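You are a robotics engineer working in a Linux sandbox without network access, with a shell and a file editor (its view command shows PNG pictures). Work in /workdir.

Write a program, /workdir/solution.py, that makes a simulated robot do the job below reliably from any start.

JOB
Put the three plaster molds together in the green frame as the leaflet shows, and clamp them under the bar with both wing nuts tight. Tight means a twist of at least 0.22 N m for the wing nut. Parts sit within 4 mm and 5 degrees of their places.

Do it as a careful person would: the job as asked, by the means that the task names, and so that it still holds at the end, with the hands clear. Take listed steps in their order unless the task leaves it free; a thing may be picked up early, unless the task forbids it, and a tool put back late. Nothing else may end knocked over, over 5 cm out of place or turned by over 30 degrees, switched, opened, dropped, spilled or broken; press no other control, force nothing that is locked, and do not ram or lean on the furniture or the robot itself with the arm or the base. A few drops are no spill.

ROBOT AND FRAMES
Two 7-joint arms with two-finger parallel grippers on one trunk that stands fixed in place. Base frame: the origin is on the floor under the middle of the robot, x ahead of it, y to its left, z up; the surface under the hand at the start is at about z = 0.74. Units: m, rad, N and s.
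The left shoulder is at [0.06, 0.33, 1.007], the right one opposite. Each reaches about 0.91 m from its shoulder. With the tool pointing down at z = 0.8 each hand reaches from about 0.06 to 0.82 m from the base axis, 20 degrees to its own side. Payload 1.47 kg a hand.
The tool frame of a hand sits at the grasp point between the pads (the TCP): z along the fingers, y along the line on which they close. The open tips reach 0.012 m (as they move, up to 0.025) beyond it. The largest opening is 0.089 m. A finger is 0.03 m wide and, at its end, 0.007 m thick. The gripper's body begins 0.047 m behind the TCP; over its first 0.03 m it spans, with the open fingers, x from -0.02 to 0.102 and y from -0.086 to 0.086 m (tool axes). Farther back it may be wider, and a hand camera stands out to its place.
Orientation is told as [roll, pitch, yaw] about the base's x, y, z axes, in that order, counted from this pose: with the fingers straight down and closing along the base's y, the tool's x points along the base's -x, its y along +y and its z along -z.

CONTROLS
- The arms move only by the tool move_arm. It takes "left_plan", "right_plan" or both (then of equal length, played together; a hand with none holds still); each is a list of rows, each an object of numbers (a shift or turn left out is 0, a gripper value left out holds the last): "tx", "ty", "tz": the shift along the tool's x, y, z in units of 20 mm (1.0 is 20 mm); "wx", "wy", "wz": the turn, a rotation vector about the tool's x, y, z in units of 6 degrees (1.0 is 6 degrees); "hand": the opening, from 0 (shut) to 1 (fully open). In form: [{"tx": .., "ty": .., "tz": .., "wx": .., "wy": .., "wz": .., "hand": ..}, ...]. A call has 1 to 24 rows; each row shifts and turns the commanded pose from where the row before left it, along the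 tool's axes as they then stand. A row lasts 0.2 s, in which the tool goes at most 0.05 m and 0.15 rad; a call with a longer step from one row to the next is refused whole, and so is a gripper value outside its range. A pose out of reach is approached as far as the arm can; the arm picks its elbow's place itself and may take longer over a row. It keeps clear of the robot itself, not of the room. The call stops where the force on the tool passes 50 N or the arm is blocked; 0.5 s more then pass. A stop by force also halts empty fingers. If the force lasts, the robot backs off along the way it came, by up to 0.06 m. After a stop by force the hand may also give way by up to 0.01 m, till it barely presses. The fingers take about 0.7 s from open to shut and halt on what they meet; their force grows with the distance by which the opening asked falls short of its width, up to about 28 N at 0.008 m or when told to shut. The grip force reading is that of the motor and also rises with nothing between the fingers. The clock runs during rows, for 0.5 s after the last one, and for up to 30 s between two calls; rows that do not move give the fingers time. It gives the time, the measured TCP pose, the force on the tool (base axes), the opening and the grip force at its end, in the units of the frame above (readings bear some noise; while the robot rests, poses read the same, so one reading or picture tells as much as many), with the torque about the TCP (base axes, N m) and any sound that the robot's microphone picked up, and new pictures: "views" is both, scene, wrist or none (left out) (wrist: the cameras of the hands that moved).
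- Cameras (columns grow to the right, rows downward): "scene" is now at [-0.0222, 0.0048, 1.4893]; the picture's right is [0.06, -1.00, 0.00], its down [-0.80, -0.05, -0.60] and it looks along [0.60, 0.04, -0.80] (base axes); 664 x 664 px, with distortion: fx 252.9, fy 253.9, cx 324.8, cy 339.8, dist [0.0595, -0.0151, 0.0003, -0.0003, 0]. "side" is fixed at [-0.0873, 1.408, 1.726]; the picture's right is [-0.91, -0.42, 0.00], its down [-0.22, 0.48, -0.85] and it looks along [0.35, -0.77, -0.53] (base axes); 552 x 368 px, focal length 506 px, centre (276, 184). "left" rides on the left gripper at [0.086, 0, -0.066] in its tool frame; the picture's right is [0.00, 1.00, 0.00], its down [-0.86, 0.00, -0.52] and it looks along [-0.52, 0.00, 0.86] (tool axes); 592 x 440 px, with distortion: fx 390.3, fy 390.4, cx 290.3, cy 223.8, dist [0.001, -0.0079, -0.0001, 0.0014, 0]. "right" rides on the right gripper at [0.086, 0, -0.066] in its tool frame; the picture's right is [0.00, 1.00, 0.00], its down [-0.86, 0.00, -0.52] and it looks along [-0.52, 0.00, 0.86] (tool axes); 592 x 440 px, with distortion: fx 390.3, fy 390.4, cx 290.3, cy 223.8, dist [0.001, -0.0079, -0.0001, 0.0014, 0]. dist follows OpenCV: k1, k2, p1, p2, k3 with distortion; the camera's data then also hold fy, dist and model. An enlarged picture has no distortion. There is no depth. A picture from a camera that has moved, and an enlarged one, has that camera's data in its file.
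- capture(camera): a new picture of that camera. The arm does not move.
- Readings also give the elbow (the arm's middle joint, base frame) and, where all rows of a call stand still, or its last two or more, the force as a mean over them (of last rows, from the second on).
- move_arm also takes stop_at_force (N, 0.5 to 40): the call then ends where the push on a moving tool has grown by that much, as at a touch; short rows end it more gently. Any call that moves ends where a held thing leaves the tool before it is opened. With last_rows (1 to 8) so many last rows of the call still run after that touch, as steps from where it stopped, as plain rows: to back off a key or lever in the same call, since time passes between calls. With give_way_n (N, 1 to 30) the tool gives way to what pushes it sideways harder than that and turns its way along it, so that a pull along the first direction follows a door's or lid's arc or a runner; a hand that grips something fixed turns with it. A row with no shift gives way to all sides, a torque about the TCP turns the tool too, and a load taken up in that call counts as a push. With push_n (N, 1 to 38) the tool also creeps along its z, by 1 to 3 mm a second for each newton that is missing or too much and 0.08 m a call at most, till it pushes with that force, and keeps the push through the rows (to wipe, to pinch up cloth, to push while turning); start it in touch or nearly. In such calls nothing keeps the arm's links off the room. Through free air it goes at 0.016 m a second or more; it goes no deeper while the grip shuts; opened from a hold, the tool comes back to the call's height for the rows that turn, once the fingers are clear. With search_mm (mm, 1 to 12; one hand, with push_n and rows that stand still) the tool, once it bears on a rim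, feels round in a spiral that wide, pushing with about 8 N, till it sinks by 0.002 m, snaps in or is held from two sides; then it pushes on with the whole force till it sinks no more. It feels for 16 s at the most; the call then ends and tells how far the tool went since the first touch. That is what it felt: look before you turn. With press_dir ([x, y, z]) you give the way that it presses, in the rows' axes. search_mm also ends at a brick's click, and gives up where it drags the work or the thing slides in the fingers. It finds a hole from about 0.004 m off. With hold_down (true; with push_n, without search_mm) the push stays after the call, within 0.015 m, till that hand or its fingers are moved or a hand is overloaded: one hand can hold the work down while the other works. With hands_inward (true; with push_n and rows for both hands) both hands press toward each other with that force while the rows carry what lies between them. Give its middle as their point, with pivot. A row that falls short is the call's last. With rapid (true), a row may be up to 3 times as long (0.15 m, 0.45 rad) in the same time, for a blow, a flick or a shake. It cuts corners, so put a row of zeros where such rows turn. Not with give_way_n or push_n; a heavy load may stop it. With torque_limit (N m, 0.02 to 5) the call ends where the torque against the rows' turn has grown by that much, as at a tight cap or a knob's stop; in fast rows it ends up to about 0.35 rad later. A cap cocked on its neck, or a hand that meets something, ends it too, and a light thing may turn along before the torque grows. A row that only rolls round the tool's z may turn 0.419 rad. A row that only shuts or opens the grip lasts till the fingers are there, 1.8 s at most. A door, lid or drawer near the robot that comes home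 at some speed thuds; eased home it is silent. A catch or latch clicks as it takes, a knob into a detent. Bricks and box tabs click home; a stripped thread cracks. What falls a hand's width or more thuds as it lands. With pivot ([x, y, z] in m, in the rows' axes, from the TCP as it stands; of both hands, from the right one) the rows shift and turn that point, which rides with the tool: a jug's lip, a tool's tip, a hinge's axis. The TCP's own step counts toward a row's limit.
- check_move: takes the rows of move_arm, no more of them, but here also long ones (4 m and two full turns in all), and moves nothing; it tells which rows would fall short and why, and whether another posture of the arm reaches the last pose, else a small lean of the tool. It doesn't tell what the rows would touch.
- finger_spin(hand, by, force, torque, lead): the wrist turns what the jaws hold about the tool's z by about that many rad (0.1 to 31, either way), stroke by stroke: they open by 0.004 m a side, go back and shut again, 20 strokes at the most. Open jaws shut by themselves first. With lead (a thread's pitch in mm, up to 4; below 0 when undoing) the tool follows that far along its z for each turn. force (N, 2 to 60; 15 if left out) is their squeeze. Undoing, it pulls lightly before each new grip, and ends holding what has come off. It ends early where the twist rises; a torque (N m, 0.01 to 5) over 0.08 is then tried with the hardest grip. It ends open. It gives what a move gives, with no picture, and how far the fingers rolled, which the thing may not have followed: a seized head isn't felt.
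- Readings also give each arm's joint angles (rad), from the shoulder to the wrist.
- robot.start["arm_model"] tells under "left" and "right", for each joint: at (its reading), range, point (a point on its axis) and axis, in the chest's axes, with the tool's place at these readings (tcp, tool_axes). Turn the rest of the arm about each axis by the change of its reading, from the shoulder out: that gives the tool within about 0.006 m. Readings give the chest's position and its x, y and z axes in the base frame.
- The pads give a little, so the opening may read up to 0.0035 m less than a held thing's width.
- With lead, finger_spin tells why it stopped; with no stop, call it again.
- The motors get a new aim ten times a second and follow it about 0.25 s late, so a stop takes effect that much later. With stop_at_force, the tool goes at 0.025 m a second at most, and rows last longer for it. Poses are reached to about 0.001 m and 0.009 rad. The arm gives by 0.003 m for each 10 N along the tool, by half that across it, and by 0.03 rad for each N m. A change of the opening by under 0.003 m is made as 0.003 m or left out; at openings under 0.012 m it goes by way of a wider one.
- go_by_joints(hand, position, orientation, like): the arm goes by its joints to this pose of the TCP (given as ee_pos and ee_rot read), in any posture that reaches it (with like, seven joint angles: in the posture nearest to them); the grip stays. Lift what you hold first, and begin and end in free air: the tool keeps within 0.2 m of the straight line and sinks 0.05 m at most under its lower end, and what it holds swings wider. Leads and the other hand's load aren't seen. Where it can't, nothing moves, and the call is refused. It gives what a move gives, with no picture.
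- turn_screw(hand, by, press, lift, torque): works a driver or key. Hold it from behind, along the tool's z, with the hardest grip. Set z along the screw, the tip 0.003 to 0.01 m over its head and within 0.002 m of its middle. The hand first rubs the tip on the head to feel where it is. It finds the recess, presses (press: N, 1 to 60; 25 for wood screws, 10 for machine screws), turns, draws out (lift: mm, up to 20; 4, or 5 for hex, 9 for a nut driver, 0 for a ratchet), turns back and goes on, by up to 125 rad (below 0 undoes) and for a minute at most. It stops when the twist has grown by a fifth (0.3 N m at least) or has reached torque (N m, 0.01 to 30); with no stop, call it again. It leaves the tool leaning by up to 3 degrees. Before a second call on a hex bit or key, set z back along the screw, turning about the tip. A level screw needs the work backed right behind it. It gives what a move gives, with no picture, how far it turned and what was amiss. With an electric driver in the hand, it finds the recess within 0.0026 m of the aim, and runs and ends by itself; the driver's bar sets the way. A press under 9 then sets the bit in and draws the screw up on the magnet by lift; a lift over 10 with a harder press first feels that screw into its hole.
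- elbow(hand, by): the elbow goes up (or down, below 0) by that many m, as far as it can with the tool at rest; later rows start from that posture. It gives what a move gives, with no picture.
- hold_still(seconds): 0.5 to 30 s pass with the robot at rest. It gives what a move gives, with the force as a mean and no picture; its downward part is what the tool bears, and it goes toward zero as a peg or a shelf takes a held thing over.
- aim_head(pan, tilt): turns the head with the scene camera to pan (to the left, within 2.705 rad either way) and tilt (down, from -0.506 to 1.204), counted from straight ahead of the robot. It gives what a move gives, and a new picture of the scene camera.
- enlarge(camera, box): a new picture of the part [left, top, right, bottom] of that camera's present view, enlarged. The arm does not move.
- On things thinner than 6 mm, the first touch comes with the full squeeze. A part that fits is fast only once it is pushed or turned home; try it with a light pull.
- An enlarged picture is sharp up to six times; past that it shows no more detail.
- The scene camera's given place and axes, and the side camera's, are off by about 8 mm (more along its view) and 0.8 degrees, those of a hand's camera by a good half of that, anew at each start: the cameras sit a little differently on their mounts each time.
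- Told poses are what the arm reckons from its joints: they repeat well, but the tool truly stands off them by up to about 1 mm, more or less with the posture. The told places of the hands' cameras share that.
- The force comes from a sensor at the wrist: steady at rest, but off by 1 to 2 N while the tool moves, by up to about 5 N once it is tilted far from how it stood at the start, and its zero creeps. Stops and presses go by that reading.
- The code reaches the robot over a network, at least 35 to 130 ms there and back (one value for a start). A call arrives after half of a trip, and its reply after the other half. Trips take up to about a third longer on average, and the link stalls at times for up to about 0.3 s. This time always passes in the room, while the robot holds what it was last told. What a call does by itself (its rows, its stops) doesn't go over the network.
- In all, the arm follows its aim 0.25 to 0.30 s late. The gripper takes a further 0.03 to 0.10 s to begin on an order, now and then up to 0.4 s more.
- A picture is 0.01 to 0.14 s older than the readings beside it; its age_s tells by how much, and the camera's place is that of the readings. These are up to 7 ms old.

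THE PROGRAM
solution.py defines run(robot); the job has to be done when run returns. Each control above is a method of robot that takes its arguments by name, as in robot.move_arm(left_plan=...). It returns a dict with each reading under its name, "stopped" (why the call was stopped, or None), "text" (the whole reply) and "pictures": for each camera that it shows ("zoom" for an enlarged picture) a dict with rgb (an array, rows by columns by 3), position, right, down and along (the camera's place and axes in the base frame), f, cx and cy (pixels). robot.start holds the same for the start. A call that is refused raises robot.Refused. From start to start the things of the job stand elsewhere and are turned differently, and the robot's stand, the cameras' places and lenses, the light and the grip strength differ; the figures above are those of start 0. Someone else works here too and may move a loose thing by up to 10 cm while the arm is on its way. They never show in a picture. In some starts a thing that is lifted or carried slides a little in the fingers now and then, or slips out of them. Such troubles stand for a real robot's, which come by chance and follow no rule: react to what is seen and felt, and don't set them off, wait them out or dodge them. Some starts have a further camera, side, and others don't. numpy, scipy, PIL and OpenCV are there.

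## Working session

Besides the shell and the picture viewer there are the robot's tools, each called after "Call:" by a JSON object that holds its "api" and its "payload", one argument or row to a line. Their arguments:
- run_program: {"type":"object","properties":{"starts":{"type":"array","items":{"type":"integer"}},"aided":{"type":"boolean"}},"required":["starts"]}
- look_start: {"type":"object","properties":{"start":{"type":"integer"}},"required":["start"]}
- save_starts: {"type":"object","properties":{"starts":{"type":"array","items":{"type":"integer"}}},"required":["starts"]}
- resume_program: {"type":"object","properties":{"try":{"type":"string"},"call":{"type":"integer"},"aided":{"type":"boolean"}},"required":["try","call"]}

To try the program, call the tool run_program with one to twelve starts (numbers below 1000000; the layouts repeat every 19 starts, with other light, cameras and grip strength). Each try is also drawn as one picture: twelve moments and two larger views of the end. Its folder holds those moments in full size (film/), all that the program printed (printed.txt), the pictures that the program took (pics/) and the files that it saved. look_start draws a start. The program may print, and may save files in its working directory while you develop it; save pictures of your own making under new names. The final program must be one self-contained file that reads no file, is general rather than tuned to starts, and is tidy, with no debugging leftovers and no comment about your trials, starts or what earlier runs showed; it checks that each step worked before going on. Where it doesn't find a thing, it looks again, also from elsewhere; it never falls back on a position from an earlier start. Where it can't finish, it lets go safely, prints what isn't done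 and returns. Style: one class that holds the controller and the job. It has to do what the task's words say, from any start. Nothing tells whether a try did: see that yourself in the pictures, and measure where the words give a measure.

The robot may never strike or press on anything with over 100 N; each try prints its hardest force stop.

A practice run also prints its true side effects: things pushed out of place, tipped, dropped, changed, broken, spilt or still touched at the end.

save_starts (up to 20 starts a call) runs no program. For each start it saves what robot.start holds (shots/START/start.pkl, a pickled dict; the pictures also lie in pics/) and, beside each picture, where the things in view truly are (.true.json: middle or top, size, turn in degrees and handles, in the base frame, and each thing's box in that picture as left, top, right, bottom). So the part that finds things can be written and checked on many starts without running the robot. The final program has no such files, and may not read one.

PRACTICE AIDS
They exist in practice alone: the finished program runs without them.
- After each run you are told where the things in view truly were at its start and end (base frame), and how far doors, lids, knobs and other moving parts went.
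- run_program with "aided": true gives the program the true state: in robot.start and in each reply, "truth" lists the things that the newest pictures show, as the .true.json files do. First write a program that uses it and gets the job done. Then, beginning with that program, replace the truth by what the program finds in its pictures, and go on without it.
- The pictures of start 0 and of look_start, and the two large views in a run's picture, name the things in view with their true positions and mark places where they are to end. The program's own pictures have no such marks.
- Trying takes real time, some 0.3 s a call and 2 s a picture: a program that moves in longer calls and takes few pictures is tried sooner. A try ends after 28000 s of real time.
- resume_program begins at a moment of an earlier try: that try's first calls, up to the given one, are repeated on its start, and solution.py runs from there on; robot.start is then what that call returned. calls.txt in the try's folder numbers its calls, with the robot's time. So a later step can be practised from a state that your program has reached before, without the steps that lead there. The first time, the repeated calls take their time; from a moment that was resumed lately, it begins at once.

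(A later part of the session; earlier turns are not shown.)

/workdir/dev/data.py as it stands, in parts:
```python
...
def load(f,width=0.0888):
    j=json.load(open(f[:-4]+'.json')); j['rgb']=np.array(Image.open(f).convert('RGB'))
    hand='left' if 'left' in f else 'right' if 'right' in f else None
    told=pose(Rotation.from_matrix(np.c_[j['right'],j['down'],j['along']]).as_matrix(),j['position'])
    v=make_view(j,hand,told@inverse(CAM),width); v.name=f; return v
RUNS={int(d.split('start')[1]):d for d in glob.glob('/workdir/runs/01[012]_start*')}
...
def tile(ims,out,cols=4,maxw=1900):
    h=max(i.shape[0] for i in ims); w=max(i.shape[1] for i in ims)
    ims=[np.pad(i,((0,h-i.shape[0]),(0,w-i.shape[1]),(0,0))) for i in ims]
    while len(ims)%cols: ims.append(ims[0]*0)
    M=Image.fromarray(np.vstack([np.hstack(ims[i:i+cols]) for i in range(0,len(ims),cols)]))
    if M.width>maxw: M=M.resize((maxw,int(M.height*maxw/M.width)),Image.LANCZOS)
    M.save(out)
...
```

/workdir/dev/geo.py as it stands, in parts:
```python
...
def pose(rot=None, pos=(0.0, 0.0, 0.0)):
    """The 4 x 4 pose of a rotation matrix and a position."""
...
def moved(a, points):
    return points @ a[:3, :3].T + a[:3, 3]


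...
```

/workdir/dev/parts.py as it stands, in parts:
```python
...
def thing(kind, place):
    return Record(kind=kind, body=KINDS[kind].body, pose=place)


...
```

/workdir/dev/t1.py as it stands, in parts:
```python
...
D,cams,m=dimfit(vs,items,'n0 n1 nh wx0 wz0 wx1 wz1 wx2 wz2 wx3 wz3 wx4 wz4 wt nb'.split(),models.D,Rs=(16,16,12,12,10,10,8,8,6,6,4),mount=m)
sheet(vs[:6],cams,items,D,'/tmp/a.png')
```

```bash
cd /workdir/dev; cat vis.py
```

```text
from geo import *
from parts import *
# ---------------------------------------------------------------- pictures

MAP = np.stack(np.meshgrid(np.arange(0.12, 0.95, 0.003), np.arange(-0.75, 0.75, 0.003), 0.0), -1)[:, :, 0]


def finger_tip(width):
    """How far the finger tips reach beyond the TCP at an opening."""
    return np.sqrt(0.055 ** 2 - (width / 2 - 0.00894) ** 2) - 0.03004


def fingers_shape(width):
    """The fingers in the tool's frame, a little larger than life."""
    inner, tip = width / 2 / MM - 1, finger_tip(width) / MM + 1.5
    solids = [block(-16.5, 16.5, s * inner, s * (inner + 10), tip - 43, tip) for s in (-1, 1)]
    solids += [np.r_[rect(-11, 11, s * inner, s * (inner + 15), tip - 10),
                     rect(-11, 11, s * inner, s * (inner + 22), tip - 60)] for s in (-1, 1)]
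    return shape(solids, [])


def tints_of(image):
    """Maps (0 to 255) of the things' colours, judged against the wood of board and table."""
    light = np.log(image + 4)
    red, yellow, lit = light[..., 0] - light[..., 1], light[..., 1] - light[..., 2], light[..., 1]
    wood = (red > 0.05) & (red < 0.4) & (yellow > 0.12) & (lit > 3.7)
    usual = [np.median(m[wood]) for m in (red, yellow, lit)] if wood.mean() > 0.05 else (0.22, 0.26, 4.6)
    red, yellow, lit = red - usual[0], yellow - usual[1], lit - usual[2]
    cool = np.clip((-0.06 - yellow) / 0.08, 0, 1) * (lit > -0.6)
    pink = np.clip((red - 0.45 * yellow - 0.04) / 0.06, 0, 1)
    white = np.clip((-0.02 - yellow) / 0.04, 0, 1) * np.clip((lit - 0.1) / 0.2, 0, 1)
    maps = {"green": (red < -0.27) & (yellow > -0.35), "pink": cool * pink,
            "pale": np.maximum(cool, white) * (1 - pink) * (red > -0.3),
            "yellow": (yellow > 0.1) & (lit > 0.1) & (red < 0.25), "orange": (red > 0.3) & (yellow > 0.1)}
    return {name: (255 * m).astype(np.uint8) for name, m in maps.items()}


def make_view(picture, hand=None, tool=None, width=0.0):
    """A picture without distortion, with its camera's told pose."""
    rgb, f = picture["rgb"], picture["f"]
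    lens = np.array([[f, 0, picture["cx"]], [0, f, picture["cy"]], [0, 0, 1]])
    if picture.get("dist") is not None:
        true = lens * [[1, 1, 1], [1, picture["fy"] / f, 1], [1, 1, 1]]
        rgb = cv2.undistort(np.ascontiguousarray(rgb), true, np.array(picture["dist"]), None, lens)
    axes = Rotation.from_matrix(np.c_[picture["right"], picture["down"], picture["along"]])
    told = pose(axes.as_matrix(), picture["position"])
    fingers = [Record(body=fingers_shape(width), pose=tool)] if hand else []
    image = cv2.GaussianBlur(rgb.astype(np.float32), (0, 0), 0.8)
    return Record(image=image, tints=tints_of(image), f=f, centre=lens[:2, 2] - 0.5, hand=hand,
                  size=np.array(rgb.shape[1::-1]), told=told, pose=told, fingers=fingers)


def project(view, points):
    """Pixels of points (base frame), and whether they are within the picture."""
    local = (points - view.pose[:3, 3]) @ view.pose[:3, :3]
    pixels = view.f * local[..., :2] / np.maximum(local[..., 2:], 0.01) + view.centre
    within = (pixels > 4) & (pixels < view.size - 5)
    return pixels, (local[..., 2] > 0.01) & within[..., 0] & within[..., 1]


def in_sight(view, points, blockers):
    """Which points are in the picture and hidden neither by the fingers nor by the blockers."""
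    seen, eye = project(view, points)[1], view.pose[:3, 3]
    blockers = view.fingers + [item for item in blockers if item.kind != "board"]
    middles = np.array([item.pose[:3, 3] - eye for item in blockers]).reshape(-1, 3)
    misses = (middles ** 2).sum(1)[:, None] - (middles @ unit(points - eye).T) ** 2
    for item, miss in zip(blockers, misses):
        near = seen & (miss < item.body.radius ** 2)
        if near.any():
            back = inverse(item.pose)
            seen[near] = ~hidden(item.body, moved(back, points[near]), moved(back, eye))
    return seen


def edges_in(view, item, scene):
    """A thing's visible edge points: in the base frame, as pixels, and their normals in the picture."""
    points, tangents = seen_edges(item.body, moved(inverse(item.pose), view.pose[:3, 3]))
    points, tangents = moved(item.pose, points), tangents @ item.pose[:3, :3].T
    keep = in_sight(view, points, [other for other in scene if other is not item])
    keep &= np.abs((tangents * unit(points - view.pose[:3, 3])).sum(1)) < 0.93
    points, tangents = points[keep], tangents[keep]
    pixels = project(view, points)[0]
    run = unit(project(view, points + 0.1 * MM * tangents)[0] - pixels)
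    return points, pixels, np.c_[-run[:, 1], run[:, 0]]


def sample(image, pixels):
    pixels = pixels.astype(np.float32)
    return cv2.remap(image, pixels[..., 0], pixels[..., 1], cv2.INTER_LINEAR, borderMode=cv2.BORDER_REPLICATE)


def edge_offsets(view, pixels, normals, reach):
    """For each point, how far along its normal the picture's likeliest edge lies, and its trust (0 to 1).
    With a long reach, the points first vote on a shift that they share."""
    steps = np.arange(-reach - 2, reach + 3)
    line = pixels[:, None] + steps[:, None] * normals[:, None]
    run = normals[:, None, ::-1] * (1, -1)
    profile = sum(sample(view.image, line + k * run) for k in (-1.5, 0, 1.5)) / 3
    slope = np.linalg.norm(profile[:, 2:] - profile[:, :-2], axis=2) / 2
    before, here, after = slope[:, :-2], slope[:, 1:-1], slope[:, 2:]
    offset = steps[2:-2] + 0.5 * (before - after) / np.minimum(before - 2 * here + after, -1e-6)
    trust = np.where((here > before) & (here >= after) & (here > 2.0), np.minimum(here / 8, 1), 0.0)
    each, shared = np.arange(len(pixels)), 0.0
    if reach > 7:
        shifts = np.array([(u, v) for u in steps for v in steps if np.hypot(u, v) < reach])
        votes = cv2.GaussianBlur(trust * np.sqrt(here), (7, 1), 1.3)
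        tally = votes[each, np.rint(shifts @ normals.T).astype(int) + reach].sum(1)
        shared = normals @ shifts[tally.argmax(), :, None]
    trust = trust / (1 + (3.5 * (offset - shared) / min(reach, 7)) ** 2)
    best = each, trust.argmax(1)
    return np.where(trust[best] > 0, offset[best], 0.0), trust[best]


# ---------------------------------------------------------------- fitting

def nudged(place, step):
    """A pose shifted, and turned about its own origin, by a step in the base's axes."""
    return pose(Rotation.from_rotvec(step[3:]).as_matrix() @ place[:3, :3], place[:3, 3] + step[:3])


def offset_of(place, guess):
    spin = Rotation.from_matrix(place[:3, :3] @ guess[:3, :3].T).as_rotvec()
    return np.r_[place[:3, 3] - guess[:3, 3], spin]


def stiffness(sigmas, axes=np.eye(3)):
    """The weight of a guess whose errors along and about the axes are given in mm and degrees."""
    both = np.kron(np.eye(2), axes)
    return both @ np.diag((np.array(sigmas) * np.repeat([MM, np.pi / 180], 3)) ** -2) @ both.T


def adjust(views, loose, scene, reaches, sway=0.0, mounts=None):
    """Moves the loose things, given as (thing, stiffness), until their edges lie on those of the
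    pictures. Each camera may sway by about so many mm; given mounts are calibrated too."""
    guesses, sways = [item.pose for item, _ in loose], [np.eye(4)] * len(views)
    hands, bases = list(mounts or ()), [view.pose for view in views]
    size = 6 * (len(loose) + len(views) + len(hands))
    for reach in reaches:
        normal, pull = np.zeros((size, size)), np.zeros(size)
        for v, view in enumerate(views):
            cameras = [len(loose) + v] + ([len(loose) + len(views) + hands.index(view.hand)] if hands else [])
            for k, (item, _) in enumerate(loose):
                points, pixels, normals = edges_in(view, item, scene)
                if len(points) < 12:
                    continue
                offset, trust = edge_offsets(view, pixels, normals, reach)
                weight = 0.3 * trust ** 2
                local = moved(inverse(view.pose), points)
                push = view.f / local[:, 2:] * np.c_[normals, -(normals * local[:, :2]).sum(1) / local[:, 2]]
                camera, push = -np.c_[push, np.cross(local, push)], push @ view.pose[:3, :3].T
                jacobian = np.c_[push, np.cross(points - item.pose[:3, 3], push), np.tile(camera, len(cameras))]
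                at = np.add.outer(6 * np.array([k] + cameras), np.arange(6)).ravel()
                normal[np.ix_(at, at)] += jacobian.T @ (jacobian * weight[:, None])
                pull[at] += jacobian.T @ (weight * offset)
        priors = [(offset_of(item.pose, guess), stiff) for (item, stiff), guess in zip(loose, guesses)]
        priors += [(to_twist(s), stiffness(np.repeat([sway, sway / 8], 3) + 1e-4)) for s in sways]
        priors += [(to_twist(mounts[hand]), stiffness(np.repeat([7, 0.6], 3))) for hand in hands]
        for k, (offset, stiff) in enumerate(priors):
            normal[6 * k:6 * k + 6, 6 * k:6 * k + 6] += stiff
            pull[6 * k:6 * k + 6] -= stiff @ offset
        steps = iter(np.linalg.solve(normal, pull).reshape(-1, 6))
        for item, _ in loose:
            item.pose = nudged(item.pose, next(steps))
        sways = [s @ from_twist(next(steps)) for s in sways]
        for hand in hands:
            mounts[hand] = mounts[hand] @ from_twist(next(steps))
        for view, base, s in zip(views, bases, sways):
            view.pose = (view.told @ mounts[view.hand] if hands else base) @ s


def rate(views, item, scene):
    """How well the pictures bear a thing out: the shares of its edges and of its colour that
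    they show, and the length of edge (m) that is in sight."""
    hits, colours, tint = [np.zeros(0)], [np.zeros(0)], KINDS[item.kind].tint
    for view in views:
        points, pixels, normals = edges_in(view, item, scene)
        if len(points) >= 12:
            slack = max(0.8, 0.6 * MM * view.f / np.linalg.norm(item.pose[:3, 3] - view.pose[:3, 3]))
            offset, trust = edge_offsets(view, pixels, normals, min(7, int(3 * slack) + 2))
            hits.append(np.minimum(3 * trust, 1) * np.exp(-0.5 * (offset / slack) ** 2))
            inward = pixels + 3 * unit(pixels.mean(0) - pixels)
            colours.append(sample(view.tints[tint], inward[None])[0] / 255 if tint else np.ones(1))
    hits, colours = np.concatenate(hits), np.concatenate(colours)
    return Record(edges=hits.sum() / (len(hits) + 1), colour=colours.sum() / (len(colours) + 1),
                  length=len(hits) * item.body.step)


# ---------------------------------------------------------------- searching

def outline_mask(view, items):
    mask = np.zeros(view.size[::-1], np.uint8)
    for item in items:
        for solid in item.body.solids:
            hull = cv2.convexHull(project(view, moved(item.pose, solid))[0].clip(-2000, 3000).astype(np.int32))
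            cv2.fillConvexPoly(mask, hull, 1)
            cv2.polylines(mask, [hull], True, 1, 30 if item.body.radius > 0.3 else 6)
    return mask


def colour_map(views, tint, height, scene):
    """Over MAP at that height: the share of the views that show a colour clear of the scene's things."""
    total = 0.0
    for view in views:
        clear = 1 - outline_mask(view, view.fingers + [item for item in scene if item.kind != "board"])
        layers = cv2.merge([clear * view.tints[tint], 255 * clear])
        pixels, inside = project(view, MAP + height * UP)
        total = total + sample(layers, pixels) * inside[..., None] / 255
    return total[..., 0] / (total[..., 1] + 0.3)


def edge_fields(view, middle, scale, half):
    """Around a pixel, rescaled: for each of 8 directions, how near (0 to 100) an edge runs that way."""
    warp = np.c_[scale * np.eye(2), half - scale * middle]
    image = cv2.GaussianBlur(view.image, (0, 0), 0.6 / scale) if scale < 0.6 else view.image
    patch = cv2.warpAffine(image, warp, (2 * half, 2 * half), borderMode=cv2.BORDER_REPLICATE)
    dx, dy = cv2.Sobel(patch, cv2.CV_32F, 1, 0), cv2.Sobel(patch, cv2.CV_32F, 0, 1)
    gain = 4 * max(1.0, scale)
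    edges = cv2.Canny((gain * dx).astype(np.int16), (gain * dy).astype(np.int16), 60, 120, L2gradient=True)
    way = np.arctan2(2 * (dx * dy).sum(2), (dx * dx - dy * dy).sum(2)) * 4 / np.pi
    gaps = [cv2.distanceTransform(((edges == 0) | (np.abs((way - k + 4) % 8 - 4) > 0.9)).astype(np.uint8),
                                  cv2.DIST_L2, 3) for k in range(8)]
    return (100 / (1 + np.minimum(gaps, 99) ** 2 / 5)).astype(np.uint8)


def search(views, kind, spot, rotations, span, floors, scene):
    """For each rotation the best place of a thing near a spot, by its edges: (score, pose), best first."""
    body = KINDS[kind].body
    grain = 0.3 * MM + body.radius / 65
    steps = np.arange(-span, span + grain, 1.5 * grain)
    shifts = np.stack(np.meshgrid(steps, steps, np.array(floors) - floors[0]), -1).reshape(-1, 3)
    trials = [thing(kind, set_on(body, rotation, *spot[:2], floors[0])) for rotation in rotations]
    scores, centre = np.zeros((len(trials), len(shifts))), trials[0].pose[:3, 3]
    for view in views:
        middle = project(view, centre)[0]
        scale = moved(inverse(view.pose), centre)[2] / view.f / grain
        slides = np.rint(scale * (project(view, centre + shifts)[0] - middle)).astype(int)
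        wide, half = np.abs(slides).max(), int(1.4 * body.radius / grain)
        windows = sliding_window_view(edge_fields(view, middle, scale, half + wide), (2 * wide + 1,) * 2, (1, 2))
        for k, trial in enumerate(trials):
            _, pixels, normals = edges_in(view, trial, scene)
            at = np.rint(scale * (pixels - middle) + half).astype(int).clip(0, 2 * half - 1)
            way = np.rint(np.arctan2(normals[:, 1], normals[:, 0]) * 8 / np.pi).astype(int) % 8
            total = windows[way[::2], at[::2, 1], at[::2, 0]].sum(0, dtype=np.uint16)
            scores[k] += total[slides[:, 1] + wide, slides[:, 0] + wide] / 50 - 0.4 * len(at)
    found = [(row.max() * body.step, shift(*shifts[row.argmax()]) @ t.pose) for row, t in zip(scores, trials)]
    return sorted(found, key=lambda option: -option[0])


def attitudes(kind, stage):
    """The rotations to try: first upright, then on the other faces, then leaning on something."""
    known = KINDS[kind]
    leans = [turn("z", -a) @ turn("x", 16) @ turn("z", a) for a in range(0, 360 // len(known.spins), 45)]
    rests = (known.rests[:known.usual], known.rests[known.usual:],
             [lean @ rest for lean in leans for rest in known.rests[:known.usual]],
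             [turn("xy", (a, b)) for a in range(0, 360, 30) for b in (-60, -30, 0, 30, 60)])[stage]
    step = np.degrees(4 * MM / known.body.radius + 0.04) * (1 + (stage > 2))
    return [turn("z", yaw) @ rest for rest in rests
            for yaw in np.arange(0, 360 / len(known.spins) if abs(rest[2, 2]) > 0.999 else 360, step)]


def alike(kind, a, b, distance, degrees):
    """Whether two poses of a thing look the same, within so much."""
    return any((np.array(apart(a @ spin, b)) < (distance, degrees)).all() for spin in KINDS[kind].spins)


def refined(views, kind, place, scene, stiff=stiffness([10, 10, 6, 8, 8, 8])):
    """A thing fitted to the pictures from a rough pose, with its rating."""
    item = thing(kind, place)
    adjust(views, [(item, stiff)], scene, (9, 7, 6, 4, 3, 3))
    item.rating = rate(views, item, scene)
    return item


def merit(item):
    return (item.rating.edges - 0.3) * item.rating.length


def right_way_round(views, item, scene):
    """A half turned end for end has nearly the same edges: the best of its four ways."""
    flips = [turn(axis, 180) for axis in "xyz"] if item.kind == "half" else []
    return max([item] + [refined(views, "half", item.pose @ flip, scene) for flip in flips], key=merit)


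def recognise(views, kinds, spot, scene, span=0.03, stages=3):
    """The thing near a spot that the pictures bear out best, or None if they don't show the spot."""
    views = [view for view in views if in_sight(view, spot[None], scene)[0]]
    views = sorted(views, key=lambda view: np.linalg.norm(project(view, spot)[0] - view.centre + (0, 40)))[:5]
    floors = np.arange(TABLE, BOARD + MM, 0.006) + max(0.0, spot[2] - 0.79)
    found = []
    for stage in range(stages if views else 0):
        for kind in kinds:
            starts = []
            for _, place in search(views[:3], kind, spot, attitudes(kind, stage), span, floors, scene):
                if len(starts) < 3 and not any(alike(kind, place, other, 1.0, 25) for other in starts):
                    starts.append(place)
            found += [refined(views, kind, place, scene) for place in starts]
        if max(found, key=merit).rating.edges > 0.68:
            break
    return right_way_round(views, max(found, key=merit), scene) if found else None


def strongest(votes, blur, tried):
    """The place and strength of the strongest patch in a colour map, away from the spots tried."""
    votes = cv2.GaussianBlur(votes, (0, 0), blur / 0.003)
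    for spot in tried:
        votes[np.linalg.norm(MAP[..., :2] - spot[:2], axis=2) < 0.035] = 0.0
    at = np.unravel_index(votes.argmax(), votes.shape)
    return MAP[at], votes[at]


def lacking(scene, kinds):
    return [kind for kind in kinds if sum(item.kind == kind for item in scene) < KINDS[kind].count]


def find_parts(views, scene, allowed):
    """Adds to the scene the lacking small parts that the pictures show on the allowed part of MAP."""
    groups = ((("collar",), 0.765, 0.013, 0.35), (("foot", "half"), 0.775, 0.013, 0.35),
              (("nut",), 0.76, 0.008, 0.15))
    for least, on_others in ((0.62, False), (0.48, False), (0.55, True)):
        for kinds, height, blur, faint in groups:
            tried, tint = [], KINDS[kinds[0]].tint
            while lacking(scene, kinds) and len(tried) < 4:
                known = [item for item in scene if not on_others or KINDS[item.kind].tint == tint]
                votes = colour_map(views, tint, height, known) * allowed
                spot, strength = strongest(votes, blur, tried)
                if strength < faint:
                    break
                item = recognise(views, lacking(scene, kinds), spot + height * UP, scene)
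                if item and item.rating.edges > least and item.rating.colour > 0.35 and is_vacant(item, scene):
                    scene.append(item)
                else:
                    tried.append(spot)


def is_vacant(item, scene):
    """Whether no known thing lies where a new one is thought to be."""
    core = moved(item.pose, 0.6 * item.body.corners)
    return not any((clearance(other.body, moved(inverse(other.pose), core)) < 0).mean() > 0.2
                   for other in scene if other.kind != "board")


def find_large(views, kind, spot, yaws, span, scene, floor=BOARD):
    """A large thing that stands upright near a spot, turned by one of the yaws."""
    views = [view for view in views if in_sight(view, spot[None], [])[0]]
    views.sort(key=lambda view: np.linalg.norm(project(view, spot)[0] - view.centre))
    rotations = [turn("z", yaw) for yaw in yaws]
    for part in (1, 0.4, 0.2):
        place = search(views[:4], kind, spot, rotations, part * span, [floor], scene)[0][1]
        spot = place[:3, 3]
    return thing(kind, place)


def find_by_colour(views, kind, scene):
    """The frame or the bar, from the largest patch of its colour; None if there is none."""
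    votes = colour_map(views, KINDS[kind].tint, 0.765, scene)
    spot, strength = strongest(votes, 0.03, [])
    if strength < 0.2:
        return None
    patches = cv2.connectedComponents((cv2.GaussianBlur(votes, (0, 0), 3) > 0.35).astype(np.uint8))[1]
    near = (np.linalg.norm(MAP - spot, axis=2) < 0.03) & (patches > 0)
    cells = MAP[patches == np.bincount(patches[near], minlength=2).argmax()]
    axis = np.linalg.svd(cells - cells.mean(0), full_matrices=False)[2][0]
    yaw = np.degrees(np.arctan2(axis[1], axis[0])) % 180 - 180
    return find_large(views, kind, cells.mean(0) + 0.765 * UP, yaw + np.arange(-8, 9, 2), 0.06, scene)


FLAT = stiffness([20, 20, 1, 0.1, 0.1, 5])


def find_all(views, overview, mounts):
    """Calibrates the hands' cameras, and gives the things that their pictures show."""
    frame = find_by_colour(views, "frame", [])
    if frame is None:
        return []
    yaw = np.degrees(np.arctan2(frame.pose[1, 0], frame.pose[0, 0]))
    scene = [frame, find_large([overview], "leaflet", moved(frame.pose, np.array([0, 0.19, 0])),
                               yaw + np.arange(-30, 31, 2), 0.12, [], TABLE)]
    bar = find_by_colour(views, "bar", scene)
    scene += [bar] if bar else []
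    adjust(views, [(item, FLAT) for item in scene if item.kind != "leaflet"], scene,
           (20, 16, 12, 10, 7, 5, 4), 0.4, mounts)
    board = find_large([overview], "board", frame.pose[:3, 3], yaw + np.arange(-12, 13, 1.5), 0.15, scene, TABLE)
    adjust(views, [(item, stiffness([30, 30, 0.01, 0.001, 0.001, 5])) for item in (board, scene[1])], scene,
           (24, 24, 16, 16, 10, 7, 5))
    scene.append(board)
    find_parts(views, scene, on_table(board))
    adjust(views, [(item, stiffness([5] * 6) if KINDS[item.kind].count > 1 else FLAT) for item in scene
                   if item.kind not in ("leaflet", "nut")], scene, (5, 4, 3), 0.4, mounts)
    return scene


def on_table(board):
    """The part of MAP that isn't beyond the table's front edge, which the board lies close to."""
    return moved(inverse(board.pose), MAP)[..., 1] > -0.2
```

```bash
cd /workdir/dev; cat kin.py; cat collect.py; cat data.py; cat /tmp/j.py; cat build.py; cat py
```

```text
from geo import *
# ---------------------------------------------------------------- arms

TOOL_DOWN = turn("y", 180)
SIDE = {"left": 1, "right": -1}


def arm_chain(model, chest):
    """An arm's joint screws and tool pose in the base frame."""
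    axes = unit(np.array(model["axis"])) @ chest[:3, :3].T
    tool = pose(Rotation.from_matrix(np.array(model["tool_axes"]).T).as_matrix(), model["tcp"])
    return Record(at=np.array(model["at"]), limits=np.array(model["range"]), axes=axes,
                  cross=np.array([np.cross(np.eye(3), a) for a in axes]),
                  points=moved(chest, np.array(model["point"])), tool=chest @ tool)


def forward(chain, joints):
    """Tool poses, joint points and Jacobians for a batch of joint angles."""
    angle = (joints - chain.at)[..., None, None]
    spins = np.eye(3) + np.sin(angle) * chain.cross + (1 - np.cos(angle)) * (chain.cross @ chain.cross)
    links = np.tile(np.eye(4), (len(joints), 7, 1, 1))
    links[..., :3, :3] = spins
    links[..., :3, 3] = chain.points - np.einsum("bjik,jk->bji", spins, chain.points)
    for j in range(1, 7):
        links[:, j] = links[:, j - 1] @ links[:, j]
    axes = np.einsum("bjik,jk->bji", links[..., :3, :3], chain.axes)
    points = np.einsum("bjik,jk->bji", links[..., :3, :3], chain.points) + links[..., :3, 3]
    tools = links[:, 6] @ chain.tool
    jacobians = np.concatenate([np.cross(axes, tools[:, None, :3, 3] - points), axes], axis=2)
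    return tools, points, jacobians.transpose(0, 2, 1)


def follow(chain, joints, goals, rounds):
    """Damped least squares towards the goals, the elbow rising; gives joints and what is left."""
    for _ in range(rounds + 1):
        tools, points, jac = forward(chain, joints)
        spin = Rotation.from_matrix(goals[:, :3, :3] @ tools[:, :3, :3].transpose(0, 2, 1)).as_rotvec()
        error = np.c_[goals[:, :3, 3] - tools[:, :3, 3], spin]
        rise = np.zeros_like(joints)
        rise[:, :3] = np.cross(jac[:, 3:, :3].transpose(0, 2, 1), points[:, 3:4] - points[:, :3])[..., 2]
        pull = error - np.einsum("bij,bj->bi", jac, rise)
        pull = np.linalg.solve(jac @ jac.transpose(0, 2, 1) + 1e-4 * np.eye(6), pull[..., None])
        step = rise + (jac.transpose(0, 2, 1) @ pull)[..., 0]
        joints = joints + step / np.maximum(1.0, np.abs(step).max(1, keepdims=True) / 0.4)
    return joints, np.linalg.norm(error * (1, 1, 1, 0.2, 0.2, 0.2), axis=1)


def postures(chain, goals):
    """Elbow-up joint angles for tool poses, and the room (rad) that each leaves to the arm's limits."""
    goals = np.asarray(goals)
    out = goals[:, :3, 3] - 0.25 * goals[:, :3, 2] - chain.points[0]
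    joints = np.tile([0.0, 0.1, 0.0, 1.9, 0.0, 1.1, 0.0], (len(goals), 1))
    joints[:, 0] = np.arctan2(out[:, 1], out[:, 0]) * np.sign(chain.axes[0, 2])
    spin = forward(chain, joints)[0][:, :3, :3].transpose(0, 2, 1) @ goals[:, :3, :3]
    sense = np.sign(chain.axes[6] @ chain.tool[:3, 2])
    joints[:, 6] = sense * np.arctan2(spin[:, 1, 0] - spin[:, 0, 1], spin[:, 0, 0] + spin[:, 1, 1])
    joints, error = follow(chain, joints, goals, 14)
    joints = (joints + np.pi) % (2 * np.pi) - np.pi
    room = np.minimum(joints - chain.limits[:, 0], chain.limits[:, 1] - joints)
    room[:, 3] = np.minimum(room[:, 3] - 0.3, joints[:, 3] - 0.35)
    room[:, 5] = np.minimum(room[:, 5], joints[:, 5] + 0.1)
    room[:, 6] -= 0.25
    return joints, np.where(error < 0.003, room.min(1), -1.0)


def glide(start, goal, extra_turns=0, step=0.045, swing=0.14):
    """Poses from start to goal: straight, tipping the shortest way while rolling about the tool."""
    za, zb = start[:3, 2], goal[:3, 2]
    tip = unit(np.cross(za, zb)) * np.arccos(np.clip(za @ zb, -1, 1))
    rest = (Rotation.from_rotvec(tip).as_matrix() @ start[:3, :3]).T @ goal[:3, :3]
    roll = np.arctan2(rest[1, 0], rest[0, 0]) + 2 * np.pi * extra_turns
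    way = goal[:3, 3] - start[:3, 3]
    count = int(max(np.linalg.norm(way) / step, np.hypot(np.linalg.norm(tip), roll) / swing)) + 1
    return [pose(Rotation.from_rotvec(s * tip).as_matrix() @ start[:3, :3], start[:3, 3] + s * way)
            @ turn("z", np.degrees(s * roll)) for s in np.arange(1, count + 1) / count]


def route(chain, joints, start, goal, **pace):
    """The glide to the goal that keeps the last joint in range, and the joints at its end."""
    options = []
    for turns in (0, -1, 1):
        poses, end = glide(start, goal, turns, **pace), joints[None]
        for tool in poses[:-1:2] + poses[-1:]:
            end = follow(chain, end, tool[None], 1)[0]
        options.append((abs(end[0, 6]), poses, end[0]))
        if abs(end[0, 6]) < np.pi:
            break
    return min(options, key=lambda option: option[0])[1:]


def rows_of(start, poses):
    """The rows of move_arm that lead from start through the poses."""
    scale = np.repeat([0.02, np.radians(6)], 3)
    steps = [to_twist(inverse(a) @ b) / scale for a, b in zip([start] + poses[:-1], poses)]
    return [dict(zip(("tx", "ty", "tz", "wx", "wy", "wz"), map(float, step))) for step in steps]
import pickle
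def run(robot):
    st=robot.start; S={'r':st}
    chest=pose(np.array(st['chest axes']).T,st['chest position'])
    CH={h:arm_chain(st['arm_model'][h],chest) for h in SIDE}
    tool=lambda h: pose(Rotation.from_euler('xyz',S['r'][h+'_ee_rot']).as_matrix(),S['r'][h+'_ee_pos'])@TOOL_DOWN
    cmd={h:tool(h) for h in SIDE}
    LOG=[]
    def go(h,g):
        poses,q=route(CH[h],np.array(S['r'][h+'_joint angles']),cmd[h],g)
        rows=rows_of(cmd[h],poses)+[{}]
        for i in range(0,len(rows),24):
            S['r']=r=robot.move_arm(**{h+'_plan':rows[i:i+24]})
            bad=[k+str(v) for k,v in r.items() if 'reach' in k or 'short' in k]
            if r['stopped'] or bad: print('STOP',h,r['stopped'],bad,g[:3,3]); cmd[h]=tool(h); return
        cmd[h]=g; qq,room=postures(CH[h],[g])
        LOG.append((h,g,tool(h),r[h+'_joint angles'],q,qq[0],room[0]))
    CAM=pose(np.array([[0,1,0],[-0.8561,0,-0.5167],[-0.5167,0,0.8561]]).T,(0.086,0,-0.066))
    def view(t,d,yaw,el): return shift(*t)@turn('z',yaw)@turn('y',el-58.9)@TOOL_DOWN@pose(CAM[:3,:3])@shift(0,0,-d)@inverse(CAM)
    park=lambda h: shift(0.27,0.45*SIDE[h],1.12)@turn('z',180)@TOOL_DOWN
    for h in SIDE:
        go(h,shift(0,0,1.12-cmd[h][2,3])@cmd[h]); go(h,park(h))
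    r=robot.aim_head(pan=0,tilt=0.93)
    p=r['pictures']['scene']; hsv=cv2.cvtColor(p['rgb'],cv2.COLOR_RGB2HSV)
    m=((hsv[...,0]>50)&(hsv[...,0]<100)&(hsv[...,1]>50)&(hsv[...,2]>25)).astype(np.uint8)
    n,l,s,c=cv2.connectedComponentsWithStats(m); k=1+np.argmax(s[1:,4]); u,v=c[k]
    ray=p['along']+p['right']*(u-p['cx'])/p['f']+p['down']*(v-p['cy'])/p['f']; F=p['position']+ray*(0.76-p['position'][2])/ray[2]
    print('frame',F.round(3))
    for h,s in SIDE.items():
        for dx,dy,d,yaw,el in ((-0.03,0.0,0.45,45,55),(-0.03,0.33,0.42,90,80),(0.03,0.33,0.42,180,90),(-0.06,0.08,0.44,180,88),(-0.05,0.05,0.38,270,60),(-0.12,0.30,0.42,270,78)):
            go(h,view((F[0]+dx,F[1]+s*dy,0.755),d,s*yaw,el)); robot.capture(camera=h)
        go(h,park(h))
    pickle.dump(LOG,open('log.pkl','wb'))
import sys,json,glob,pickle,time
sys.path.insert(0,'/workdir/dev')
from vis import *
from kin import *
from PIL import Image
cv2.setNumThreads(1)
np.set_printoptions(suppress=True,precision=2,linewidth=160)
CAM=pose(Rotation.from_matrix(np.array([[0,1,0],[-0.8561,0,-0.5167],[-0.5167,0,0.8561]]).T).as_matrix(),(0.086,0,-0.066))
def load(f,width=0.0888):
    j=json.load(open(f[:-4]+'.json')); j['rgb']=np.array(Image.open(f).convert('RGB'))
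    hand='left' if 'left' in f else 'right' if 'right' in f else None
    told=pose(Rotation.from_matrix(np.c_[j['right'],j['down'],j['along']]).as_matrix(),j['position'])
    v=make_view(j,hand,told@inverse(CAM),width); v.name=f; return v
RUNS={int(d.split('start')[1]):d for d in glob.glob('/workdir/runs/01[012]_start*')}
def survey(s): return [load(f) for f in sorted(glob.glob(RUNS[s]+'/pics/*.png')) if '/000_' not in f and 'scene' not in f]
KIND={'mold frame':'frame','clamp bar':'bar','mold foot':'foot','mold half':'half','mold collar':'collar','wing nut':'nut'}
def truth(s):
    th={}
    for c in ['scene','left','right','side']:
        try: d=json.load(open(f'/workdir/shots/{s%19}/pics/000_{c}.true.json'))
        except: continue
        for t in d['things']: th[(t['name'],tuple(t['centre']))]=t
    out=[(KIND[t['name']],np.array(t['centre']),t['yaw'],t['tilt']) for t in th.values() if t['name'] in KIND]
    bar=[o for o in out if o[0]=='bar'][0]
    return [o for o in out if o[0]!='frame']+[('frame',bar[1]+(0.12,0,-0.009),-90,0)]
def overlay(v,things,sc=1,col=(255,0,0)):
    im=cv2.resize(np.clip(v.image,0,255).astype(np.uint8),None,fx=sc,fy=sc,interpolation=cv2.INTER_CUBIC)
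    for t in things:
        for u in (edges_in(v,t,things)[1]+0.5)*sc-0.5:
            cv2.circle(im,(int(u[0]*16),int(u[1]*16)),10,col,-1,cv2.LINE_AA,4)
    return im
def tile(ims,out,cols=4,maxw=1900):
    h=max(i.shape[0] for i in ims); w=max(i.shape[1] for i in ims)
    ims=[np.pad(i,((0,h-i.shape[0]),(0,w-i.shape[1]),(0,0))) for i in ims]
    while len(ims)%cols: ims.append(ims[0]*0)
    M=Image.fromarray(np.vstack([np.hstack(ims[i:i+cols]) for i in range(0,len(ims),cols)]))
    if M.width>maxw: M=M.resize((maxw,int(M.height*maxw/M.width)),Image.LANCZOS)
    M.save(out)
def crop(v,things,p,r=0.05,size=300,dots=True):
    u=project(v,np.array(p))[0]; d=np.linalg.norm(v.pose[:3,3]-p); rp=v.f*r/d; sc=size/2/rp
    A=np.array([[sc,0,size/2-sc*u[0]],[0,sc,size/2-sc*u[1]]]); im=cv2.warpAffine(np.clip(v.image,0,255).astype(np.uint8),A,(size,size),flags=cv2.INTER_CUBIC)
    for t in things if dots else ():
        for q in edges_in(v,t,things)[1]@A[:,:2].T+A[:,2]:
            cv2.circle(im,(int(q[0]*16),int(q[1]*16)),12,(255,0,0),-1,cv2.LINE_AA,4)
    return im
def show(t): return f"{t.kind:6} {t.pose[:3,3]*1000} yaw {np.degrees(np.arctan2(t.pose[1,0],t.pose[0,0])):.1f} up {t.pose[2,:3]} tilt {np.degrees(np.arccos(np.clip(t.pose[2,2],-1,1))):.1f}"
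from data import *
for s in (list(map(int,sys.argv[1:])) or sorted(RUNS)):
    V=survey(s); T=truth(s); t0=time.time(); mounts={h:np.eye(4) for h in SIDE}
    ov=load(sorted(glob.glob(RUNS[s]+'/pics/0*_scene.png'))[-1])
    sc=find_all(V,ov,mounts); bad=[]; E=[]
    for k,c,yaw,tilt in T:
        c2=[t for t in sc if t.kind==k and np.linalg.norm(t.pose[:3,3]-c)<0.03]
        if not c2: bad.append(f'MISS {k} {c} t{tilt}'); continue
        t=c2[0]; d=np.linalg.norm(moved(t.pose,np.array([0,-0.001*(k=='half'),0]))-c)*1000; ti=np.degrees(np.arccos(min(1,t.pose[2,2]))); y=np.degrees(np.arctan2(t.pose[1,0],t.pose[0,0])); per=360 if k=='half' else 180; dy=(y-yaw+per/2)%per-per/2
        e=t.rating.edges if hasattr(t,'rating') else 1; E.append(d)
        if d>2.5 or abs(ti-tilt)>3 or (abs(dy)>3 and tilt<60) or e<0.6: bad.append(f'{k} d{d:.0f} t{ti:.0f}/{tilt} dy{dy:.0f} e{e:.2f}')
    F=sc[0].pose; rel=lambda k:(lambda p:(p[:3,3]*1000).round().astype(int).tolist()+[round(np.degrees(np.arctan2(p[1,0],p[0,0])))])(inverse(F)@[t for t in sc if t.kind==k][0].pose)
    print(s,'%.0fs'%(time.time()-t0),len(sc),'med %.1f'%np.median(E),rel('board'),rel('leaflet'),bad,flush=True)
    pickle.dump((mounts,[v.pose for v in V],[(t.kind,t.pose) for t in sc]),open(f'/tmp/scene{s}.pkl','wb'))
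import sys,re
out=[]
for f in sys.argv[1:]:
    t=open('/workdir/dev/'+f).read()
    t=re.sub(r'^from (geo|kin|vis|parts|plan|job) import \*\n','',t,flags=re.M)
    out.append(t.strip('\n'))
open('/workdir/solution.py','w').write('\n\n\n'.join(out)+'\n')
#!/bin/bash
export OMP_NUM_THREADS=1 OPENBLAS_NUM_THREADS=1 PYTHONPATH=/workdir/dev:$PYTHONPATH
exec python "$@"
```

```bash
cd /workdir; ls; ls runs; ls /tmp/scene*.pkl; cat dev/base.py; ls start0/pics; cat start0/pics/000_right.json
```

```text
dev
dump.py
pics
runs
shots
solution.py
start0
002_start0
003_start0
004_start0
005_start0
006_start17
007_start17
008_start17
009_start1
010_start19
010_start8
011_start20
011_start21
011_start22
011_start23
011_start24
011_start25
011_start26
011_start28
011_start29
012_start30
012_start31
012_start32
012_start33
012_start34
012_start35
012_start36
012_start37
/tmp/scene19.pkl
/tmp/scene20.pkl
/tmp/scene21.pkl
/tmp/scene22.pkl
/tmp/scene23.pkl
/tmp/scene24.pkl
/tmp/scene25.pkl
/tmp/scene26.pkl
/tmp/scene28.pkl
/tmp/scene29.pkl
/tmp/scene30.pkl
/tmp/scene31.pkl
/tmp/scene32.pkl
/tmp/scene33.pkl
/tmp/scene34.pkl
/tmp/scene35.pkl
/tmp/scene36.pkl
/tmp/scene37.pkl
/tmp/scene8.pkl
import numpy as np
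from scipy.spatial.transform import Rotation as Rot
R0 = np.diag([-1.,1.,-1.])
def rpy2R(rpy): return Rot.from_euler('xyz', rpy).as_matrix() @ R0
def R2rpy(R): return Rot.from_matrix(R @ R0).as_euler('xyz')
def deg(r,p,y): return rpy2R(np.radians([r,p,y]))
class Bot:
    def __init__(s, robot):
        s.r = robot; s.last = robot.start
    def pose(s, h):
        return np.array(s.last[h+'_ee_pos']), rpy2R(s.last[h+'_ee_rot'])
    def rows(s, p0, Ra, p1, Rb, v=0.045, w=0.14, hand=None):
        rv = Rot.from_matrix(Ra.T @ Rb).as_rotvec()
        n = int(max(1, np.ceil(np.linalg.norm(p1-p0)/v), np.ceil(np.linalg.norm(rv)/w)))
        out=[]; R=Ra
        for i in range(n):
            t = R.T @ (p1-p0)/n/0.02; ww = rv/n/np.radians(6)
            d = dict(tx=t[0],ty=t[1],tz=t[2],wx=ww[0],wy=ww[1],wz=ww[2])
            d = {k:float(x) for k,x in d.items()}
            if hand is not None: d['hand']=hand
            out.append(d); R = R @ Rot.from_rotvec(rv/n).as_matrix()
        return out
    def go(s, h, p, R, hand=None, v=0.045, w=0.14, **kw):
        p0,Ra = s.pose(h)
        rows = s.rows(p0,Ra,np.array(p,float),R,v,w,hand)
        for i in range(0,len(rows),24):
            s.last = s.r.move_arm(**{h+'_plan':rows[i:i+24]}, **kw)
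            if s.last['stopped']: print('STOPPED', s.last['stopped']); break
        return s.last
    def grip(s,h,o):
        s.last = s.r.move_arm(**{h+'_plan':[{'hand':o}]}); return s.last
    def look(s,h,target,dist,yaw,el):
        """camera looks at target from dist, at elevation el, heading yaw (deg)"""
        R = deg(0, -(58.9-el), yaw)
        al = R @ np.array([-0.5167,0,0.8561])
        cam = np.array(target) - al*dist
        p = cam - R @ np.array([0.086,0,-0.066])
        s.go(h,p,R)
        q,Rq = s.pose(h)
        print(h,'look err',np.round(q-p,4), np.round(p,3))
        return s.r.capture(camera=h)
000_left.json
000_left.png
000_right.json
000_right.png
000_scene.json
000_scene.png
000_side.json
000_side.png
{"position": [0.2844, -0.1253, 1.1573], "right": [-0.0015, 1.0, 0.0028], "down": [0.8558, -0.0001, 0.5173], "along": [0.5173, 0.0032, -0.8558], "f": 390.3, "cx": 290.3, "cy": 223.8, "fy": 390.4, "dist": [0.001, -0.0079, -0.0001, 0.0014, 0], "model": "radial", "age_s": 0.028}
```

View /workdir/start0/pics/000_scene.png

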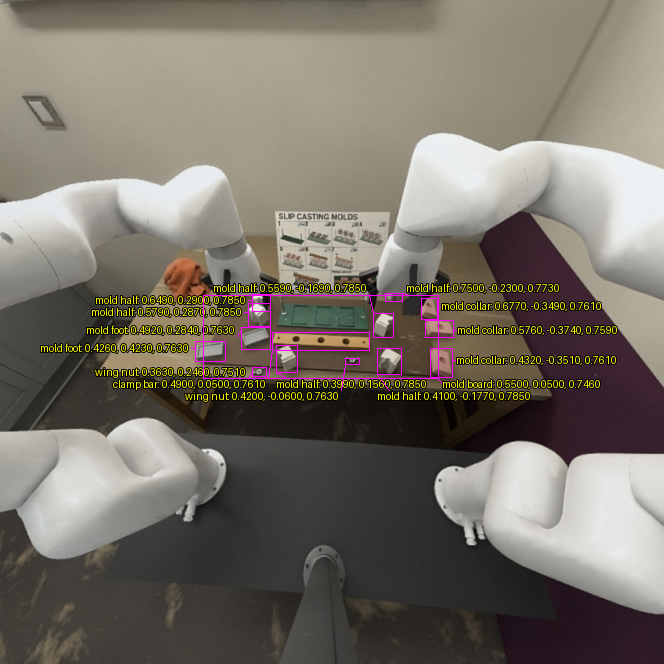

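View /workdir/start0/pics/000_side.png

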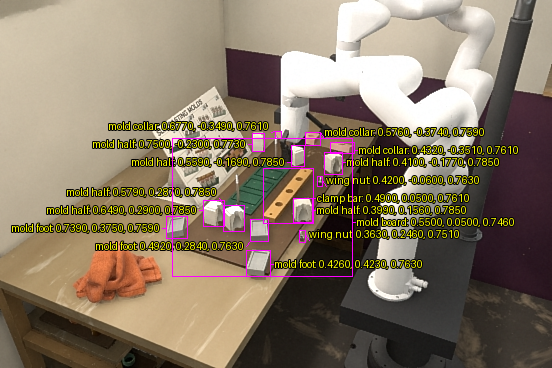

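```bash
cd /workdir/dev; cat > /tmp/top.py <<'EOF'
from data import *
COL={'frame':(0,120,0),'board':(120,90,60),'leaflet':(200,200,200),'bar':(230,180,60),'foot':(130,160,230),'half':(255,255,255),'collar':(240,140,150),'nut':(0,255,255)}
def top(scene,title='',sc=480):
    im=np.full((int(0.72*sc),int(1.3*sc),3),40,np.uint8)
    px=lambda p: np.c_[(0.65-p[:,1])*sc,(0.9-p[:,0])*sc].astype(np.int32)
    for t in sorted(scene,key=lambda t:t.kind!='board'):
        for s in t.body.solids:
            cv2.fillConvexPoly(im,cv2.convexHull(px(moved(t.pose,s))),COL[t.kind])
        tilt=np.degrees(np.arccos(np.clip(t.pose[2,2],-1,1)))
        if t.kind=='half': cv2.line(im,*map(tuple,px(moved(t.pose,np.array([[0,0,0],[0,-0.035,0]]))).tolist()),(255,0,0),2)
        if t.kind=='nut': cv2.line(im,*map(tuple,px(moved(t.pose,np.array([[0,0,0],[0,0,0.03]]))).tolist()),(255,0,255),1)
        if tilt>5: cv2.putText(im,'%d'%tilt,tuple(px(t.pose[None,:3,3])[0].tolist()),0,0.4,(255,255,0) if t.kind=='nut' else (0,0,0),1)
    for s in (1,-1): cv2.circle(im,tuple(px(np.array([[0.06,0.33*s,0]]))[0].tolist()),int(0.70*sc),(90,90,160),1)
    cv2.putText(im,title,(4,16),0,0.5,(255,255,255),1)
    return im
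if __name__=='__main__':
    ims=[]
    for s in sorted(RUNS,key=lambda s:s%19):
        m,vp,th=pickle.load(open(f'/tmp/scene{s}.pkl','rb'))
        ims.append(top([thing(k,p) for k,p in th],f'{s} L{s%19}'))
    tile(ims[:10],'/tmp/a.png',3); tile(ims[10:],'/tmp/b.png',3)
EOF
./py /tmp/top.py
```

```text
(no output)
```

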